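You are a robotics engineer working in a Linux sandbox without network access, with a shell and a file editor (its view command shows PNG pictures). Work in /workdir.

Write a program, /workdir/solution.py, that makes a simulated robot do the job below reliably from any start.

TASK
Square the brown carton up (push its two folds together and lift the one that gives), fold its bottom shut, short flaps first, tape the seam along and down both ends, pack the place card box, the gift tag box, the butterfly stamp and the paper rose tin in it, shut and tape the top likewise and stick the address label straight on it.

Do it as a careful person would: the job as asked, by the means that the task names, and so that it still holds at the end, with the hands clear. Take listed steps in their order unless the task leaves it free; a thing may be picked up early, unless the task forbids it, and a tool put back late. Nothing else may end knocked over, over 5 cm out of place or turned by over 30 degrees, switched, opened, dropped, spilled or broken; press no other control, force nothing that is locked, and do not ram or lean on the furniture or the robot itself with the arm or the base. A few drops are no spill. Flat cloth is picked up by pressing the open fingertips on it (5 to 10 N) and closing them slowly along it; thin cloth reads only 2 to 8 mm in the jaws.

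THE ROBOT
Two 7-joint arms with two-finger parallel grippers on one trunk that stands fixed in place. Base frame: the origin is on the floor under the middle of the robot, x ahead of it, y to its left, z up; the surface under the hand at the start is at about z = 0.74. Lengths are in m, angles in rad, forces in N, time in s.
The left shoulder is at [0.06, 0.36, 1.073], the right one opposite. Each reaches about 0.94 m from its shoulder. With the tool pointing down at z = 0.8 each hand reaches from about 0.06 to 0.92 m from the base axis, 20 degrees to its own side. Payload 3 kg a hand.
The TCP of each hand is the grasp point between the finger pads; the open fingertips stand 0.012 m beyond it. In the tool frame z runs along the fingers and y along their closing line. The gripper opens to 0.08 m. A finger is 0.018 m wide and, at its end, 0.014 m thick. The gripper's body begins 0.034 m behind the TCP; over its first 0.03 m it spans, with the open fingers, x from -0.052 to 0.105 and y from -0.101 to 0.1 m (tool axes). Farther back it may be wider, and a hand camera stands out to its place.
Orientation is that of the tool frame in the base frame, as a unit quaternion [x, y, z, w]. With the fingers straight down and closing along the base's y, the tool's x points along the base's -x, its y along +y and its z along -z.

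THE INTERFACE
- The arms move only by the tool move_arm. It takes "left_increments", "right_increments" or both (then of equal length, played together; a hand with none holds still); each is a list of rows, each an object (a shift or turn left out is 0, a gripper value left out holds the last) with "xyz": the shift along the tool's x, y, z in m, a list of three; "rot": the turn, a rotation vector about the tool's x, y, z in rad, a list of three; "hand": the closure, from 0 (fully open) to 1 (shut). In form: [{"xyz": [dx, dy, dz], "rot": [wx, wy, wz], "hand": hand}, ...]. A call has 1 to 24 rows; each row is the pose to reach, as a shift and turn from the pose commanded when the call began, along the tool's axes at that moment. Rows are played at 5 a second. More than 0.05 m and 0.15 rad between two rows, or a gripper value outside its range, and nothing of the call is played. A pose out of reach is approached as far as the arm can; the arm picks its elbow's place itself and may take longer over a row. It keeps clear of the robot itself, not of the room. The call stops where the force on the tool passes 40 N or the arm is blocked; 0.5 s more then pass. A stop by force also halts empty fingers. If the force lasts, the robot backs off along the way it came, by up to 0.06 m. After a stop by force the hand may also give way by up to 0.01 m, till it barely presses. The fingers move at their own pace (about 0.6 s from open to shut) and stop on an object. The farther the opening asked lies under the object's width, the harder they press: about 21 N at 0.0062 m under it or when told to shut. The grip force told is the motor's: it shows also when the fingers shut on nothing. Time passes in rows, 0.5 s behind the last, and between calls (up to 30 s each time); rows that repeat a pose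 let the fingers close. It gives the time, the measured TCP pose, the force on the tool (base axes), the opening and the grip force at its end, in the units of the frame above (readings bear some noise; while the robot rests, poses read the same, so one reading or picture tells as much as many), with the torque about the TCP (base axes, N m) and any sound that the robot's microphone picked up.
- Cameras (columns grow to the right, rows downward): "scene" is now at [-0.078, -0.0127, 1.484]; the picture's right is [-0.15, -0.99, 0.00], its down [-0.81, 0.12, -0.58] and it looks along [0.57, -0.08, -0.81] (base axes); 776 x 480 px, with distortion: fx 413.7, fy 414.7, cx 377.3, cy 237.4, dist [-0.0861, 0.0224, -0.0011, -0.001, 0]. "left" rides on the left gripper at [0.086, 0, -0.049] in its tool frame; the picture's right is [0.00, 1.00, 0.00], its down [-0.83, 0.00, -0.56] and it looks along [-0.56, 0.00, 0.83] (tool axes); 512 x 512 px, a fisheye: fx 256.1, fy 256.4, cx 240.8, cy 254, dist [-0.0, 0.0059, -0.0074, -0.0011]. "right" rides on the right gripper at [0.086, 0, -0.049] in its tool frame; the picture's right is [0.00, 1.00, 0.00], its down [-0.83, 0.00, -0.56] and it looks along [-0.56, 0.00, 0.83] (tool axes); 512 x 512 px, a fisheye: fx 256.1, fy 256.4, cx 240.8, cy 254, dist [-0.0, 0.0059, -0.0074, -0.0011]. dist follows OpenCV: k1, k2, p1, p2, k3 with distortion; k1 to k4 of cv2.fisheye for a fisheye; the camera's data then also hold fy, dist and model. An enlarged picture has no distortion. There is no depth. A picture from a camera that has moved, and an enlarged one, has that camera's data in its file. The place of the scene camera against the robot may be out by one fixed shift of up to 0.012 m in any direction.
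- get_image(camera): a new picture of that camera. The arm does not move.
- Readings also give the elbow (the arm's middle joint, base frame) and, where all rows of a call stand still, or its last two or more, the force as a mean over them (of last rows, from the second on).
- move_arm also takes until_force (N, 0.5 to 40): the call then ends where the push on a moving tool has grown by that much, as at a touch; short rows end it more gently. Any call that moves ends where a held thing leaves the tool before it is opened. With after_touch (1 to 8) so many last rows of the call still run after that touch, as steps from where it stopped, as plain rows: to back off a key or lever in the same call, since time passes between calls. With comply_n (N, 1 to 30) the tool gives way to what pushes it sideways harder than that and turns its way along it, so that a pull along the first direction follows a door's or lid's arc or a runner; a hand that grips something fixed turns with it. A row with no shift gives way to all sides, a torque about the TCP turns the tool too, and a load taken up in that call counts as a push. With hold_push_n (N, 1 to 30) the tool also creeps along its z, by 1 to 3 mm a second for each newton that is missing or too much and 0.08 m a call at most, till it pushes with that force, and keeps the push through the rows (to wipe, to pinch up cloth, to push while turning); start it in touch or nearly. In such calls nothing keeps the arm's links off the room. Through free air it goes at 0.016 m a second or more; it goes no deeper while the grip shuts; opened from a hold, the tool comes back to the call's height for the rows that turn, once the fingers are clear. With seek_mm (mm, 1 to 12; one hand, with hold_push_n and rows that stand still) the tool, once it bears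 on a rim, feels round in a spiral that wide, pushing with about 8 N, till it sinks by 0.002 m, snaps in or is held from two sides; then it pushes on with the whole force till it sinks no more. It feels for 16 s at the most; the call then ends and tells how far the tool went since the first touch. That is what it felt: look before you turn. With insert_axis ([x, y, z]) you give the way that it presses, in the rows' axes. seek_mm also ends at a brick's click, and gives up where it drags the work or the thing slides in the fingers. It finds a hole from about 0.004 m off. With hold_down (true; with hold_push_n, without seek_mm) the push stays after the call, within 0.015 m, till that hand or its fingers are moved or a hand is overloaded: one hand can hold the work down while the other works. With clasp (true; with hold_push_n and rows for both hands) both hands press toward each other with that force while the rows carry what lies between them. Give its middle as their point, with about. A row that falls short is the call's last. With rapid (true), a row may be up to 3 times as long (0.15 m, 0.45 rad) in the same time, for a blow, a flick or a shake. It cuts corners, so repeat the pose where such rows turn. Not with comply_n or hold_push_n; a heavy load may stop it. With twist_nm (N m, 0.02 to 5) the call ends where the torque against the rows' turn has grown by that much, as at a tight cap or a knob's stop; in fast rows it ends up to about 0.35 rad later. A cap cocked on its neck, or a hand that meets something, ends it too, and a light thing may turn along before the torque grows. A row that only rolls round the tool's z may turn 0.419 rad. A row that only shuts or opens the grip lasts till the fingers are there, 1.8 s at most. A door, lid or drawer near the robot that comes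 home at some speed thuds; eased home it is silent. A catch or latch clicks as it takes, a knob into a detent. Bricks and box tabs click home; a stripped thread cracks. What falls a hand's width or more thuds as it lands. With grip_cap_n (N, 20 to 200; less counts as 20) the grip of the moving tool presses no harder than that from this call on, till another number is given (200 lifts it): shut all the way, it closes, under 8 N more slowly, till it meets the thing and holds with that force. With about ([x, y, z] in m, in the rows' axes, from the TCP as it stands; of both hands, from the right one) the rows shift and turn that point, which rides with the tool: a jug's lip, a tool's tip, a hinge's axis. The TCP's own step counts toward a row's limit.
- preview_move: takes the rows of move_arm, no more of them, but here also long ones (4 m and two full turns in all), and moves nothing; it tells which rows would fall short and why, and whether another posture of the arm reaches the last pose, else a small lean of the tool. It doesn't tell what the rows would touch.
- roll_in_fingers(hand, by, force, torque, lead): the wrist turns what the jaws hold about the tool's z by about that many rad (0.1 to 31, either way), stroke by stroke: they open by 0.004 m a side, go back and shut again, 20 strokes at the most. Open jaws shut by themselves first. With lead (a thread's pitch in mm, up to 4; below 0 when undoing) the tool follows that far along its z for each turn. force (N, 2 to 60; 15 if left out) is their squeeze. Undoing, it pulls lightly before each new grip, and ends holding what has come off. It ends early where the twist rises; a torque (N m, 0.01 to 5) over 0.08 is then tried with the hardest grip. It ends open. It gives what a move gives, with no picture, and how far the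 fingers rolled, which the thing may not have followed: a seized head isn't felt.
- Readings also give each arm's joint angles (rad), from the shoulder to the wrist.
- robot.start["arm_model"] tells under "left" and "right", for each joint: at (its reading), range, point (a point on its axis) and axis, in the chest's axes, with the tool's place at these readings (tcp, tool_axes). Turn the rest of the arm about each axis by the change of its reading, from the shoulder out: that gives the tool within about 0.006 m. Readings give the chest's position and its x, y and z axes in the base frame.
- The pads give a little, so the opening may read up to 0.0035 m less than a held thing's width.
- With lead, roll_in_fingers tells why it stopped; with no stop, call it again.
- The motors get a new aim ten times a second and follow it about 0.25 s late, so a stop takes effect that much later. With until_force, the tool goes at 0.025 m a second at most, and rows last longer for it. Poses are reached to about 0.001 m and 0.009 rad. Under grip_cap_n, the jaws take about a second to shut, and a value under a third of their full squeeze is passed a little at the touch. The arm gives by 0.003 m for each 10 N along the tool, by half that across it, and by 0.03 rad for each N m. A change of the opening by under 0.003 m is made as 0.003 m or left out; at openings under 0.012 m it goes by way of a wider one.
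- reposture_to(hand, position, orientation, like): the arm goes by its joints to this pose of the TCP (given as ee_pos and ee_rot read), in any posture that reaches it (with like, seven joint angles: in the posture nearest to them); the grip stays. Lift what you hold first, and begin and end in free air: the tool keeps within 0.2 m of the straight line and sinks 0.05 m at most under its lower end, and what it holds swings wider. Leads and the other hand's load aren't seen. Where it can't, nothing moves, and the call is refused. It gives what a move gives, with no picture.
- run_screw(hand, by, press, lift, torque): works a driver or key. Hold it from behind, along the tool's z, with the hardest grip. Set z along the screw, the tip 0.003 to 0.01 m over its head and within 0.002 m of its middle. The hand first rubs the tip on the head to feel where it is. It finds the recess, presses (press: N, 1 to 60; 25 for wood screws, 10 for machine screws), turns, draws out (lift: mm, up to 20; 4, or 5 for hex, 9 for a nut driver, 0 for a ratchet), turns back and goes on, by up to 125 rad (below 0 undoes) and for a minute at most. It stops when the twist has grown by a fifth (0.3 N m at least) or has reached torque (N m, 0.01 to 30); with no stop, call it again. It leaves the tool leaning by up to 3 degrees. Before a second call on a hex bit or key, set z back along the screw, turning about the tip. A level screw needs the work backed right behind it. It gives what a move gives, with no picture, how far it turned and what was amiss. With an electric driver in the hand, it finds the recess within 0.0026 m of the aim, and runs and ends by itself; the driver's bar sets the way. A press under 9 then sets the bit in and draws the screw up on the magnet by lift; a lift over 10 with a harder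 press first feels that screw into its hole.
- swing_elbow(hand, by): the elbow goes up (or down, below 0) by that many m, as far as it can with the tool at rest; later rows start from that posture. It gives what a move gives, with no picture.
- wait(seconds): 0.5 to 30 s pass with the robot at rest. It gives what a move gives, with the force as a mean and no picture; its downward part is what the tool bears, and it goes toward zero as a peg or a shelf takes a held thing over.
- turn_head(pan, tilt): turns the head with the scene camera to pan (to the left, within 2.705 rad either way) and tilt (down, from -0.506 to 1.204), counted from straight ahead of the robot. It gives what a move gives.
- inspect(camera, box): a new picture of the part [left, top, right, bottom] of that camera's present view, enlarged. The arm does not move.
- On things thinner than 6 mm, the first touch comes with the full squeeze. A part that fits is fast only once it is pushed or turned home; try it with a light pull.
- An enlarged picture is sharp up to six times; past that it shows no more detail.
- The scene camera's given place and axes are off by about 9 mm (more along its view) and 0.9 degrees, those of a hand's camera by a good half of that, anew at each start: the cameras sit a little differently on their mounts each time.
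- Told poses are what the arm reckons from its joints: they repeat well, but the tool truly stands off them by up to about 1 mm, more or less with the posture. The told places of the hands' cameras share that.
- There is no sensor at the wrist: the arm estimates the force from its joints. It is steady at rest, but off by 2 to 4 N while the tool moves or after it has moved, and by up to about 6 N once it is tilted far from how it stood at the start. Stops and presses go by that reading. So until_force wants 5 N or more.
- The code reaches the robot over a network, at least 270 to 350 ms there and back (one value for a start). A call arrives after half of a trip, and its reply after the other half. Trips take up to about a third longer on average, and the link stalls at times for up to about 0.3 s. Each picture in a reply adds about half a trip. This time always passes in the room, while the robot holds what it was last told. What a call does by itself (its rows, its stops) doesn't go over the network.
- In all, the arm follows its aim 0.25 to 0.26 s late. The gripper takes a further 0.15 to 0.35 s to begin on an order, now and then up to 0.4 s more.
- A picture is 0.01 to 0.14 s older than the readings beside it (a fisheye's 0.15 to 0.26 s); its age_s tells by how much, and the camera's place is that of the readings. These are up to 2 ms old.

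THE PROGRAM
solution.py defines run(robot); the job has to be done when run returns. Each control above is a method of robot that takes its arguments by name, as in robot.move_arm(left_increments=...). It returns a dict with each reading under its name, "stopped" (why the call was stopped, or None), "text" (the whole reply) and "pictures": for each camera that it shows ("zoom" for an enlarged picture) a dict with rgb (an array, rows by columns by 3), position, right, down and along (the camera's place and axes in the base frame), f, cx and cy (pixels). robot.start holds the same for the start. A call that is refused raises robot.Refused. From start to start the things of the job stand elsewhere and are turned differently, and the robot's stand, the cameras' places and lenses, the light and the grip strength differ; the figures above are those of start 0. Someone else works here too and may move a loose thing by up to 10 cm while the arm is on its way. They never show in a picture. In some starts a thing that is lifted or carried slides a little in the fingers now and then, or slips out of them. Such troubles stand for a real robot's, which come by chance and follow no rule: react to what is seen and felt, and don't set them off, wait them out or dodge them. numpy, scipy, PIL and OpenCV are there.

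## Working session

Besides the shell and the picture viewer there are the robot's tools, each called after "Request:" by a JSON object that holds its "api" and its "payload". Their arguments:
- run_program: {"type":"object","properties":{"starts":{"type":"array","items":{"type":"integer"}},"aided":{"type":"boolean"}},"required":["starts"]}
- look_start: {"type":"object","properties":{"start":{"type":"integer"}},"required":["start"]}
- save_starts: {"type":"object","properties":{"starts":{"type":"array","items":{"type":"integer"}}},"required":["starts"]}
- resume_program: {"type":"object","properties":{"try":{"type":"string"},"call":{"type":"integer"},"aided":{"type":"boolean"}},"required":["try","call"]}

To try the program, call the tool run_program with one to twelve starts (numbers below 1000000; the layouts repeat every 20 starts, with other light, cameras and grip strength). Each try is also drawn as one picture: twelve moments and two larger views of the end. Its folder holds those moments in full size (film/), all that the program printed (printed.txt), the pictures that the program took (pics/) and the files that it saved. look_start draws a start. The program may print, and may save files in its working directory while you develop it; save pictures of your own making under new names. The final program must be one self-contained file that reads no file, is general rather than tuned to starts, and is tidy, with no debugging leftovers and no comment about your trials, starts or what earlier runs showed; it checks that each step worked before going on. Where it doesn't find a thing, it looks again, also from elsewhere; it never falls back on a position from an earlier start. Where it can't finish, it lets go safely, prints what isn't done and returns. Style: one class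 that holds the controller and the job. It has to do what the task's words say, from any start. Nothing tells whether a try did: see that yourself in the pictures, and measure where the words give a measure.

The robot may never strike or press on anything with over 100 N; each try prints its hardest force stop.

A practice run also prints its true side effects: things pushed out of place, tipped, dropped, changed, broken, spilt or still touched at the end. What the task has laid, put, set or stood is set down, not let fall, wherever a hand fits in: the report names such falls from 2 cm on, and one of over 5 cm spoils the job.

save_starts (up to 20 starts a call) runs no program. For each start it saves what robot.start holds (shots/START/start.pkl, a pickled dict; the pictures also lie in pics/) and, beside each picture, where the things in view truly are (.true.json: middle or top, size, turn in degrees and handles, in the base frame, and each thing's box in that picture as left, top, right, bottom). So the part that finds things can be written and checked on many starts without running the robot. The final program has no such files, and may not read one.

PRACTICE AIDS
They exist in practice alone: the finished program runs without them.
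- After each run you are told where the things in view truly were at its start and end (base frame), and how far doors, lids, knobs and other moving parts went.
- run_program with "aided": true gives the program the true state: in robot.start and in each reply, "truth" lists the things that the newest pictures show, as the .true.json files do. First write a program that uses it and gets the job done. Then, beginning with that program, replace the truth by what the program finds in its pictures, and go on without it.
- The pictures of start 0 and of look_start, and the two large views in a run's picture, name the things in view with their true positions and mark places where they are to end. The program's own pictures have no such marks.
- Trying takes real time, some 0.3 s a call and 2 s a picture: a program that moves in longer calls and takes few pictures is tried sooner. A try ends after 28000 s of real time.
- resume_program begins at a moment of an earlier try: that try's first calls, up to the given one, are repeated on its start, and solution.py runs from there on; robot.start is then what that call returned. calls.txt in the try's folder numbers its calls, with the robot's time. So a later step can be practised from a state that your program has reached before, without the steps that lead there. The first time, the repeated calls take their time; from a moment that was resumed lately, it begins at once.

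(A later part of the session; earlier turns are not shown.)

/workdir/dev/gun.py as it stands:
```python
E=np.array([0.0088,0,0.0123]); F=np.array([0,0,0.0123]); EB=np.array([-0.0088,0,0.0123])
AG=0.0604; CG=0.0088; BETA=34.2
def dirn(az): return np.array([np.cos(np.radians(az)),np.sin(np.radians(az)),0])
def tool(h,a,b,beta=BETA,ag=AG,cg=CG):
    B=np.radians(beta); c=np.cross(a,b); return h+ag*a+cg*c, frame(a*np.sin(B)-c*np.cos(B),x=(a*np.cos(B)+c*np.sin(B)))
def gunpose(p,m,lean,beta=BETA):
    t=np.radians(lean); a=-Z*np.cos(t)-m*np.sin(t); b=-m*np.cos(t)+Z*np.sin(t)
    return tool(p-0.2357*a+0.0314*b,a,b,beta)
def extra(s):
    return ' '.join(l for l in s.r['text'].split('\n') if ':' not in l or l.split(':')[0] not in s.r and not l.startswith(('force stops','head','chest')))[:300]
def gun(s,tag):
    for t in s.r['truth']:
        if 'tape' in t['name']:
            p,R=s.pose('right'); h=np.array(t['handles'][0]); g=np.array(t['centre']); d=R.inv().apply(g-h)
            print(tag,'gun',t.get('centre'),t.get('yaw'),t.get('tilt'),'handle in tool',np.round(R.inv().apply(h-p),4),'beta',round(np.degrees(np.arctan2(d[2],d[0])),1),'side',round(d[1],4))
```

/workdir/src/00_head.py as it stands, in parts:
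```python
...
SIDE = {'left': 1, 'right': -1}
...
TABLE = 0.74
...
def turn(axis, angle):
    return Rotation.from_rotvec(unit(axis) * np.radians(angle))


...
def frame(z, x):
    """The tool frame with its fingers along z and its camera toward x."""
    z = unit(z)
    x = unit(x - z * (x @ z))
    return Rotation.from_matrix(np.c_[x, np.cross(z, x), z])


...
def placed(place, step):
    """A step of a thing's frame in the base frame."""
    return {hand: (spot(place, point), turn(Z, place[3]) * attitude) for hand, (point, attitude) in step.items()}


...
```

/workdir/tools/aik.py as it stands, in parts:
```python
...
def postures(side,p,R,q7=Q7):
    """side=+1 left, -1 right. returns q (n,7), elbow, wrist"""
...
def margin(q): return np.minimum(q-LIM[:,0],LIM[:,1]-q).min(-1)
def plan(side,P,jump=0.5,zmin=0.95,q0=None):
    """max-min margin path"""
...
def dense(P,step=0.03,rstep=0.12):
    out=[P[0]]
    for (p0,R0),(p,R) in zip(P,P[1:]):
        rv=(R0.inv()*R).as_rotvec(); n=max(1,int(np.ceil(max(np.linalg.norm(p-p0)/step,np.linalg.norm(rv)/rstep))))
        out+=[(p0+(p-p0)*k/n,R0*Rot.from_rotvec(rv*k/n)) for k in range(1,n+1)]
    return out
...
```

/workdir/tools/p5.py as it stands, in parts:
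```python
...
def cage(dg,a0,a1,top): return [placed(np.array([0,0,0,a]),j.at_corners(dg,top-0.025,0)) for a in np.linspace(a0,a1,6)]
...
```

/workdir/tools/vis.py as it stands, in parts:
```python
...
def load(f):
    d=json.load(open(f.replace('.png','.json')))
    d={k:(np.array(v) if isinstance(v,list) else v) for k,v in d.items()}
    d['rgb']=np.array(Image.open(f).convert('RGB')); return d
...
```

View /tmp/m.png

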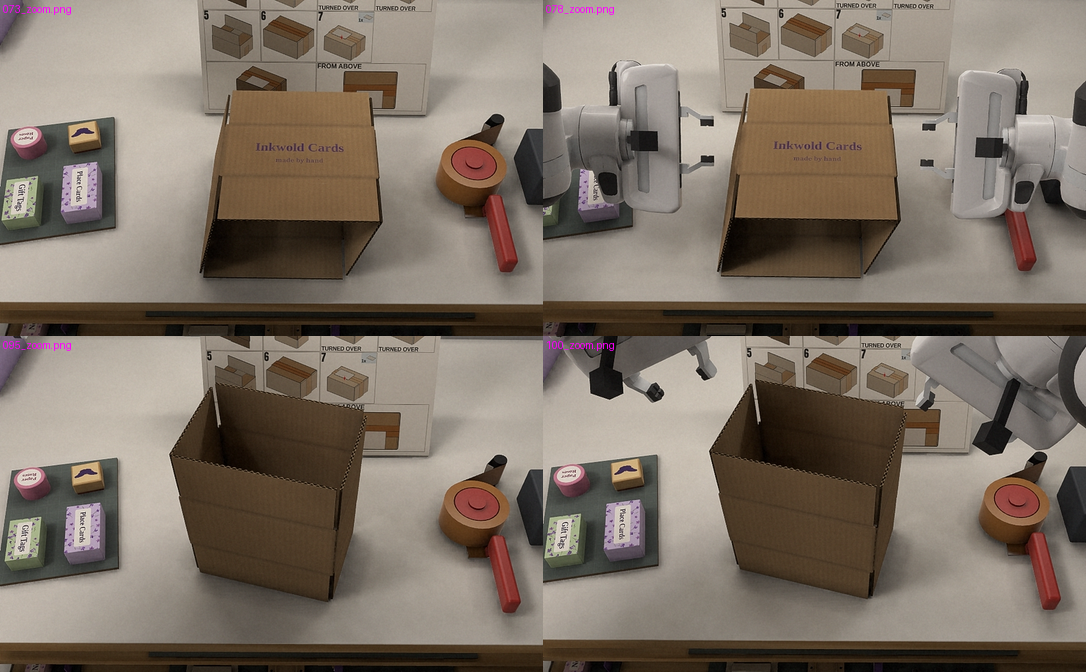

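```bash
cd /workdir; grep -l "pitch\|flap" tools/p*.py; head -c 2500 tools/p3.py; echo; echo ------; head -c 1500 tools/p4.py; echo -----; cat tools/lay.py
```

```text
tools/p7.py
import sys; sys.path.insert(0,'/workdir/tools')
exec(open('/workdir/dev/base.py').read()); exec(open('/workdir/dev/gun.py').read())
from aik import *; from lay import layout
for s in range(20):
    T=layout(s)
    if 'address label' not in T: continue
    t=T['address label']; f=dirn(t['yaw']+90); c=np.array(t['centre']); out=[]
    for d,p in ((f,c-f*0.047),(np.cross(Z,f),c-f*0.047-np.cross(Z,f)*0.028)):
        for th in (35,45,60):
            z=d*np.cos(np.radians(th))-Z*np.sin(np.radians(th))
            out.append([round(plan(-1,[(p,frame(z,x=sg*np.cross(Z,d)))],zmin=0.9)[0],2) for sg in (1,-1)])
    print(s,c[:2],t['yaw'],' '.join('%5.2f/%5.2f'%tuple(o) for o in out))

------
import sys; sys.path.insert(0,'/workdir/tools')
exec(open('/workdir/dev/base.py').read()); exec(open('/workdir/dev/gun.py').read())
from lay import layout
S=330; tiles=[]
for s in range(20):
    T=layout(s); im=np.full((210,440,3),255,np.uint8)
    px=lambda p:(int(220-(p[1]+0.0)*S),int(200-(p[0]-0.25)*S*0.85/0.85)+10)
    def rect(c,yaw,sx,sy,col,o=(0,0)):
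        a,b=dirn(yaw),dirn(yaw+90); c=np.array(c)+a*o[0]+b*o[1]
        cv2.polylines(im,[np.array([px(c+a*i*sx/2+b*j*sy/2) for i,j in ((1,1),(1,-1),(-1,-1),(-1,1))])],True,col,1)
    for n,t in T.items():
        if n=='brown carton': rect(t['centre'],t['yaw'],0.37,0.254,(0,80,160),(0.075,0)); rect(t['centre'],t['yaw'],0.37,0.1,(0,80,160),(0.075,0))
        elif 'tape gun' in n:
            a,b=dirn(t['yaw']),dirn(t['yaw']+90); h=np.array(t['centre'])-0.094*a-0.019*b
            cv2.circle(im,px(h+.1335*a+.026*b),int(.052*S),(0,0,255)); cv2.line(im,px(h-.06*a),px(h+.074*a),(0,0,255),6); cv2.line(im,px(h+.074*a),px(h+.2357*a-.0314*b),(0,0,255),4)
        elif 'brown' not in n and 'size' in t and 'yaw' in t: rect(t['centre'],t['yaw'],*t['size'][:2],(0,0,0))
    cv2.putText(im,str(s),(5,20),0,0.7,(0,0,0),2); cv2.rectangle(im,(0,0),(439,209),(200,200,200)); tiles.append(im)
cv2.imwrite('/tmp/m.png',np.vstack([np.hstack(tiles[i:i+4]) for i in range(0,20,4)]))
-----
import json,glob
def layout(s):
    T={}
    for f in sorted(glob.glob(f'/workdir/shots/{s}/**/*.true.json',recursive=True)):
        d=json.load(open(f)); d=d if isinstance(d,list) else [v for v in d.values() if isinstance(v,list) and v and isinstance(v[0],dict)][0]
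        for t in d: T.setdefault(t['name'],t)
    return T
if __name__=='__main__':
    for s in range(20):
        T=layout(s); f=lambda n:(' %.3f %.3f %4.0f'%(*T[n]['centre'][:2],T[n]['yaw']) if n in T else ' '*16)
        g=[k for k in T if 'tape gun' in k]
        print('%2d'%s,'C',f('brown carton'),'|G',f(g[0]) if g else '','|L',f('address label'),'|Lf',f('carton leaflet'),'|B',f('order board'),'|',[T[n]['size'] for n in ('place card box','butterfly stamp') if n in T] if s<2 else '')
```

```bash
cd /workdir; cat > tools/p8.py <<'E'
import numpy as np
def rect(x0,x1,h0,h1): return [(x,h) for x in np.linspace(x0,x1,12) for h in np.linspace(h0,h1,25) if x in (x0,x1) or h in (h0,h1)]
P=np.array(rect(-.03,.03,.034,.105)+rect(-.052,-.03,.042,.083)+rect(.075,.108,.047,.083)+rect(-.044,.044,.105,.29))
def seg(p,a,b):
    a,b=np.array(a),np.array(b); t=np.clip((p-a)@(b-a)/((b-a)@(b-a)),0,1); return np.linalg.norm(p-a-t[:,None]*(b-a),axis=1)
def clear(th,v,z,phi):
    t=np.radians(th); x=v+P[:,0]*np.cos(t)-P[:,1]*np.sin(t); zz=z+P[:,1]*np.cos(t)+P[:,0]*np.sin(t)
    p=np.c_[np.abs(x),zz]; H=(.075,.844); f=np.radians(phi); T=(H[0]+.076*np.sin(f),H[1]+.076*np.cos(f))
    d=np.minimum(seg(p,(.075,.74),H),seg(p,H,T)); lim=np.where(zz<H[1],.075,np.where(zz<T[1],.075+(zz-H[1])*np.tan(f),9))
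    d=np.where(np.abs(x)>lim,-d,d); return d[x>0].min(),d[x<0].min()
for phi in (30,45):
  for z in (.765,.77,.775,.78):
    best=max(((min(clear(th,v,z,phi)),th,v) for th in range(10,50,2) for v in np.arange(-.02,.04,.002)))
    print(phi,z,np.round(best,4))
for z,v in ((.797,0),(.822,.028),(.822,-.028)):
    print(z,v,[(th,np.round(np.array(clear(th,v,z,42))*1e3)) for th in (0,10,20,30,40)])
E
python3 tools/p8.py
```

```text
30 0.765 [-3.4e-03  3.0e+01  1.8e-02]
30 0.77 [-9.0e-04  3.0e+01  1.8e-02]
30 0.775 [1.6e-03 3.0e+01 1.8e-02]
30 0.78 [4.1e-03 3.0e+01 1.8e-02]
45 0.765 [1.0e-04 3.6e+01 3.6e-02]
45 0.77 [3.4e-03 3.4e+01 3.2e-02]
45 0.775 [6.9e-03 3.6e+01 3.8e-02]
45 0.78 [1.0e-02 3.6e+01 3.8e-02]
0.797 0 [(0, array([-25.,  23.])), (10, array([-5., 14.])), (20, array([15.,  2.])), (30, array([ 36., -10.])), (40, array([ 56., -18.]))]
0.822 0.028 [(0, array([-29.,  55.])), (10, array([-9., 46.])), (20, array([11., 37.])), (30, array([32., 26.])), (40, array([51., 13.]))]
0.822 -0.028 [(0, array([13., 10.])), (10, array([32., -2.])), (20, array([ 53., -12.])), (30, array([ 73., -21.])), (40, array([ 93., -30.]))]
```

```bash
cd /workdir
cat tools/p5.py; cat tools/aik.py | head -60; python3 - <<'E'
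import pickle,numpy as np
np.set_printoptions(precision=2,suppress=True,linewidth=200)
L=pickle.load(open('/workdir/tools/layouts.pkl','rb'))
for s,P in (L.items() if isinstance(L,dict) else enumerate(L)):
    print(s,*[P[n][[0,1,3]] for n in ('place card box','gift tag box','butterfly stamp','paper rose tin','gun','label') if n in P])
E
```

```text
import sys,pickle,time; sys.path.insert(0,'/workdir/tools')
import aik
exec(open('/workdir/src/00_head.py').read()+'class J:\n'+''.join(open('/workdir/src/'+f).read() for f in('20_see.py','25_room.py','30_poses.py')))
np.set_printoptions(precision=3,suppress=True,linewidth=200)
j=J(); j.roller=ROLLER; A=pickle.load(open('/workdir/tools/layouts.pkl','rb')); A[4]['leaflet']=np.array([0.74,0.0,TABLE,0])
def ik(steps,place,hands=('left','right')):
    out=[]
    for h in hands:
        P=[placed(np.array(place),s)[h] for s in steps if h in s]
        if P: out.append(aik.plan(SIDE[h],aik.dense(P,0.05,0.2),zmin=0.9)[0])
    return out
def rollsteps(hold): return [j.clasp(hold,a,0,0.012 if 0<a<90 else 0) for a in range(0,91,15)]
def stroke(top): return [j.with_roller(*r) for r in((-0.01,top+0.005,30),(0.113,top+0.005,50),(0.125,top,80),(0.12,top-0.055,80))]
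def cage(dg,a0,a1,top): return [placed(np.array([0,0,0,a]),j.at_corners(dg,top-0.025,0)) for a in np.linspace(a0,a1,6)]
if __name__=='__main__':
  for name,steps,yaws in (('square',j.raising(),(-30,-15,0,15,30)),('standup',rollsteps(STAND_UP),(-25,-15,0,15,30)),('upright',rollsteps(SET_UPRIGHT),(-25,-15,0,15,30)),('stroke .18',stroke(0.18),(-35,-25,-15,-5,5)),('stroke .105',stroke(0.105),(-35,-25,-15,-5,5)),('cage',cage(1,0,100,0.105),(-25,-15,0)),('cage2',cage(-1,-80,0,0.105),(-25,-15,0))):
    print(name,yaws)
    for x in (0.42,0.47,0.53,0.62):
        print('  x',x,' | '.join('y%.2f '%y+' '.join('%5.2f'%min(ik(steps,[x,y,TABLE,w])) for w in yaws) for y in(-0.03,0.08,0.2)))
import numpy as np
from scipy.spatial.transform import Rotation as Rot
LIM=np.array([[-2.86,2.86],[-1.73,1.73],[-2.86,2.86],[0.10,3.04],[-2.86,2.86],[-0.58,3.12],[-3.65,2.08]])
Q7=np.arange(-3.65,2.08,0.03)
def postures(side,p,R,q7=Q7):
    """side=+1 left, -1 right. returns q (n,7), elbow, wrist"""
    S=np.array([0.06,0.36*side,1.073]); Rm=R.as_matrix(); sg=-side
    c,s=np.cos(sg*q7)[:,None],np.sin(sg*q7)[:,None]
    x6=Rm[:,0]*c-Rm[:,1]*s; y6=Rm[:,0]*s+Rm[:,1]*c; z6=Rm[:,2]
    D=p-0.207*z6+0.088*x6-S; d2=(D*D).sum(1)
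    a,b=np.hypot(0.0825,0.316),np.hypot(0.0825,0.384); off=np.arctan2(0.0825,0.316)+np.arctan2(0.0825,0.384)
    with np.errstate(invalid='ignore'):
        q4=off+np.arccos((d2-a*a-b*b)/(2*a*b))
        fx=0.0825*np.cos(q4)-0.316*np.sin(q4)-0.0825; fz=0.0825*np.sin(q4)+0.316*np.cos(q4)+0.384
        A,B=-(D*x6).sum(1),D@z6; mid=np.arctan2(A,B); dl=np.arccos(fz/np.hypot(A,B))
    out=[]
    for q6 in (mid+dl,mid-dl):
        q6=(q6+1.87)%(2*np.pi)-1.87
        z5=z6*np.cos(q6)[:,None]-x6*np.sin(q6)[:,None]; x4=(D-fz[:,None]*z5)/fx[:,None]; y4=np.cross(z5,x4)
        q5=np.arctan2(-(y6*x4).sum(1),(y6*y4).sum(1))
        z3=z5*np.cos(q4)[:,None]-x4*np.sin(q4)[:,None]; x3=np.cross(y4,z3)
        for f in (1,-1):
            q2=f*np.arccos(np.clip(z3[:,2],-1,1)); q1=np.arctan2(f*z3[:,1],f*z3[:,0]); q3=np.arctan2(f*y4[:,2],-f*x3[:,2])
            out.append(np.c_[sg*q1,q2,sg*q3,q4,sg*q5,q6,q7,S+0.316*z3+0.0825*x3,S+D])
    o=np.vstack(out); o=o[np.isfinite(o).all(1)]
    m=margin(o[:,:7]); o=o[m>0]
    return o[:,:7],o[:,7:10],o[:,10:]
def margin(q): return np.minimum(q-LIM[:,0],LIM[:,1]-q).min(-1)
def plan(side,P,jump=0.5,zmin=0.95,q0=None):
    """max-min margin path"""
    prev=None; hist=[]
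    for p,R in P:
        q,e,w=postures(side,p,R); k=(e[:,2]>zmin)&(side*e[:,1]>0.12); q=q[k]; e=e[k]
        if len(q)==0: return -1,None
        m=margin(q)
        if prev is None:
            val=m if q0 is None else np.where(np.abs(q-q0).max(1)<jump,m,-0.5); arg=None
        else:
            D=np.abs(q[:,None]-prev[0][None]); V=np.where(D.max(2)<jump,np.minimum(prev[1][None],m[:,None])-1e-3*(D**2).sum(2),-0.5); arg=V.argmax(1); val=V.max(1)
        prev=(q,val); hist.append((q,arg,e))
    i=prev[1].argmax(); best=prev[1][i]; Q=[]
    for q,arg,e in hist[::-1]:
        Q.append(np.r_[q[i],e[i]]); i=arg[i] if arg is not None else None
    return best,np.array(Q[::-1])
def dense(P,step=0.03,rstep=0.12):
    out=[P[0]]
    for (p0,R0),(p,R) in zip(P,P[1:]):
        rv=(R0.inv()*R).as_rotvec(); n=max(1,int(np.ceil(max(np.linalg.norm(p-p0)/step,np.linalg.norm(rv)/rstep))))
        out+=[(p0+(p-p0)*k/n,R0*Rot.from_rotvec(rv*k/n)) for k in range(1,n+1)]
    return out
if __name__=='__main__':
    from kin import ARM
    np.set_printoptions(precision=3,suppress=True)
    for h,sd in (('left',1),('right',-1)):
        q=np.array([-0.33,0.84,1.04,1.64,-0.37,1.48,0.82]); p,R,P,A=ARM[h].fk(q); print(postures(sd,p,Rot.from_matrix(R),q[6:]),P[3])
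    print(ARM['left'].lim,ARM['right'].lim)
0 [ 0.49  0.37 82.  ] [ 0.58  0.36 82.  ] [ 0.47  0.24 -3.  ] [ 0.56  0.23 -8.  ] [ 0.31 -0.34  3.  ]
1 [  0.43   0.48 122.  ] [  0.51   0.54 122.  ] [ 0.5   0.37 37.  ] [ 0.58  0.42 32.  ] [ 0.38 -0.24  0.  ]
2 [ 0.56  0.46 66.  ] [ 0.65  0.43 66.  ] [  0.51   0.34 -19.  ] [  0.6   0.3 -24. ] [ 0.48 -0.31 -2.  ]
3 [  0.65   0.36 158.  ] [  0.68   0.45 158.  ] [ 0.77  0.31 73.  ] [ 0.81  0.4  68.  ] [ 0.56 -0.35  0.  ]
4 [  0.56   0.46 119.  ] [  0.64   0.51 119.  ] [ 0.62  0.35 34.  ] [ 0.71  0.39 29.  ] [ 0.49 -0.31  5.  ]
5 [  0.54   0.45 -80.  ] [  0.45   0.43 -80.  ] [   0.52    0.58 -165.  ] [   0.43    0.56 -170.  ] [ 0.41 -0.21 10.  ]
6 [ 0.64  0.42 76.  ] [ 0.73  0.4  76.  ] [ 0.61  0.29 -9.  ] [  0.7    0.27 -14.  ] [ 0.53 -0.35 -1.  ]
7 [   0.52    0.37 -169.  ] [   0.5     0.46 -169.  ] [  0.65   0.39 106.  ] [  0.64   0.49 101.  ] [ 0.44 -0.31  0.  ]
8 [ 0.57  0.49 73.  ] [ 0.66  0.47 73.  ] [  0.53   0.37 -12.  ] [  0.62   0.34 -17.  ] [ 0.48 -0.3   7.53]
9 [  0.57   0.32 -97.  ] [  0.48   0.32 -97.  ] [  0.59   0.45 178.  ] [  0.5    0.46 173.  ] [ 0.44 -0.29  3.25]
10 [  0.64   0.53 -50.  ] [  0.57   0.47 -50.  ] [   0.55    0.63 -135.  ] [   0.48    0.57 -140.  ] [  0.32  -0.1  -11.69]
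11 [   0.63    0.29 -147.  ] [   0.58    0.37 -147.  ] [  0.74   0.37 128.  ] [  0.69   0.45 123.  ] [ 0.53 -0.32 -7.  ]
12 [   0.55    0.5  -171.  ] [   0.53    0.6  -171.  ] [  0.68   0.52 104.  ] [ 0.67  0.62 99.  ] [ 0.39 -0.17 10.  ]
13 [   0.41    0.38 -148.  ] [   0.35    0.45 -148.  ] [  0.52   0.45 127.  ] [  0.47   0.53 122.  ] [ 0.35 -0.22 -6.  ]
14 [  0.42   0.33 171.  ] [  0.43   0.42 171.  ] [ 0.55  0.31 86.  ] [ 0.56  0.4  81.  ] [ 0.4  -0.3   7.28]
15 [   0.55    0.3  -176.  ] [   0.54    0.39 -176.  ] [ 0.68  0.31 99.  ] [ 0.67  0.4  94.  ] [ 0.47 -0.36 -3.  ]
16 [ 0.69  0.57 45.  ] [ 0.76  0.5  45.  ] [  0.59   0.47 -40.  ] [  0.66   0.41 -45.  ] [ 0.44 -0.21  0.  ]
17 [0.62 0.39 9.  ] [0.64 0.3  9.  ] [  0.49   0.37 -76.  ] [  0.51   0.28 -81.  ] [ 0.43 -0.33  2.  ]
18 [   0.46    0.24 -122.  ] [   0.38    0.29 -122.  ] [  0.53   0.35 153.  ] [  0.45   0.4  148.  ] [ 0.4  -0.35  6.  ]
19 [   0.44    0.39 -170.  ] [   0.42    0.48 -170.  ] [  0.57   0.41 105.  ] [  0.56   0.5  100.  ] [ 0.32 -0.25  1.43]
```

```bash
cd /workdir; cat > /tmp/a.py <<'E'
exec(open('/workdir/tools/p5.py').read().split("if __name__")[0])
np.set_printoptions(precision=2)
for top in (0.18,0.105):
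  for dg,a0,a1 in ((1,0,100),(-1,-80,0)):
    for h in SIDE:
        P=[placed(np.array([0.51,0.05,TABLE,-15]),s)[h] for s in cage(dg,a0,a1,top)]
        m,Q=aik.plan(SIDE[h],aik.dense(P,0.05,0.2),zmin=0.9); print(top,dg,h,round(m,2),Q[0,:7],Q[-1,:7])
print('pick: camera azimuth -> best margin (q2>0 family)')
for pitch in (32,10):
  for p in ((0.42,0.33),(0.46,0.24),(0.6,0.45),(0.69,0.57),(0.81,0.4),(0.55,0.63)):
    row=[]
    for az in range(60,361,30):
        R=turn(Z,az)*turn(Y,-pitch)*frame(-Z,X)
        q,e,w=aik.postures(1,np.array([*p,0.77]),R); k=(e[:,2]>0.95)&(e[:,1]>0.12)&(q[:,1]>0); q=q[k]
        row.append('%3d:%5.2f'%(az,aik.margin(q).max() if len(q) else -1))
    print(pitch,p,*row)
E
python3 /tmp/a.py
```

```text
0.18 1 left 0.51 [-0.73  0.87  1.26  2.01 -0.98  1.07 -1.61] [-1.07  1.13  1.63  2.53 -1.26  1.25  0.55]
0.18 1 right 0.7 [-0.73  0.96  1.51  2.34 -1.14  1.12  0.97] [-0.45  1.01  1.26  1.78 -1.05  1.19 -1.13]
0.18 -1 left 0.6 [-0.51  0.7   1.03  1.93 -0.74  0.95 -1.55] [-1.13  1.03  1.58  2.44 -1.2   1.17  0.19]
0.18 -1 right 0.7 [-0.65  0.88  1.48  2.33 -1.08  1.06  0.82] [-0.68  1.02  1.4   2.05 -1.14  1.19 -0.86]
0.105 1 left 0.53 [-0.61  0.91  1.07  2.   -1.04  0.93 -1.58] [-0.98  1.19  1.42  2.51 -1.46  1.18  0.61]
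0.105 1 right 0.71 [-0.61  1.    1.3   2.33 -1.28  1.    1.03] [-0.35  1.02  1.06  1.79 -1.05  1.02 -1.13]
0.105 -1 left 0.61 [-0.33  0.74  0.79  1.94 -0.74  0.79 -1.55] [-1.01  1.05  1.36  2.43 -1.36  1.05  0.25]
0.105 -1 right 0.71 [-0.54  1.01  1.3   2.31 -1.28  1.01  0.91] [-0.55  0.97  1.15  2.05 -1.14  0.98 -0.86]
pick: camera azimuth -> best margin (q2>0 family)
32 (0.42, 0.33)  60: 0.36  90: 0.46 120: 0.60 150: 0.68 180: 0.68 210: 0.66 240: 0.56 270: 0.42 300: 0.51 330: 0.36 360: 0.28
32 (0.46, 0.24)  60: 0.54  90: 0.69 120: 0.80 150: 0.86 180: 0.86 210: 0.80 240: 0.67 270: 0.53 300: 0.62 330: 0.44 360: 0.45
32 (0.6, 0.45)  60: 0.84  90: 0.95 120: 1.08 150: 1.01 180: 0.96 210: 0.97 240: 1.03 270: 1.04 300: 0.90 330: 0.85 360: 0.66
32 (0.69, 0.57)  60: 0.96  90: 0.94 120: 0.84 150: 0.70 180: 0.56 210: 0.54 240: 0.66 270: 0.81 300: 0.92 330: 0.93 360: 0.70
32 (0.81, 0.4)  60: 0.76  90: 0.62 120:-1.00 150:-1.00 180:-1.00 210:-1.00 240:-1.00 270: 0.58 300: 0.74 330: 0.54 360: 0.71
32 (0.55, 0.63)  60: 0.89  90: 0.91 120: 1.04 150: 1.03 180: 0.96 210: 0.93 240: 0.96 270: 1.03 300: 1.03 330: 0.90 360: 0.89
10 (0.42, 0.33)  60: 0.37  90: 0.40 120: 0.43 150: 0.46 180: 0.47 210: 0.45 240: 0.42 270: 0.38 300: 0.36 330: 0.45 360: 0.49
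10 (0.46, 0.24)  60: 0.53  90: 0.58 120: 0.61 150: 0.63 180: 0.63 210: 0.60 240: 0.56 270: 0.53 300: 0.50 330: 0.50 360: 0.50
10 (0.6, 0.45)  60: 0.89  90: 0.93 120: 0.97 150: 0.99 180: 1.01 210: 1.00 240: 0.98 270: 0.95 300: 0.91 330: 0.60 360: 0.86
10 (0.69, 0.57)  60: 0.97  90: 0.95 120: 0.93 150: 0.90 180: 0.87 210: 0.87 240: 0.89 270: 0.92 300: 0.85 330: 0.54 360: 0.75
10 (0.81, 0.4)  60: 0.73  90: 0.68 120: 0.61 150: 0.55 180: 0.51 210: 0.54 240: 0.60 270: 0.67 300: 0.54 330: 0.37 360: 0.71
10 (0.55, 0.63)  60: 0.91  90: 0.94 120: 0.98 150: 1.01 180: 1.04 210: 1.04 240: 1.04 270: 1.01 300: 0.97 330: 0.85 360: 0.78
```

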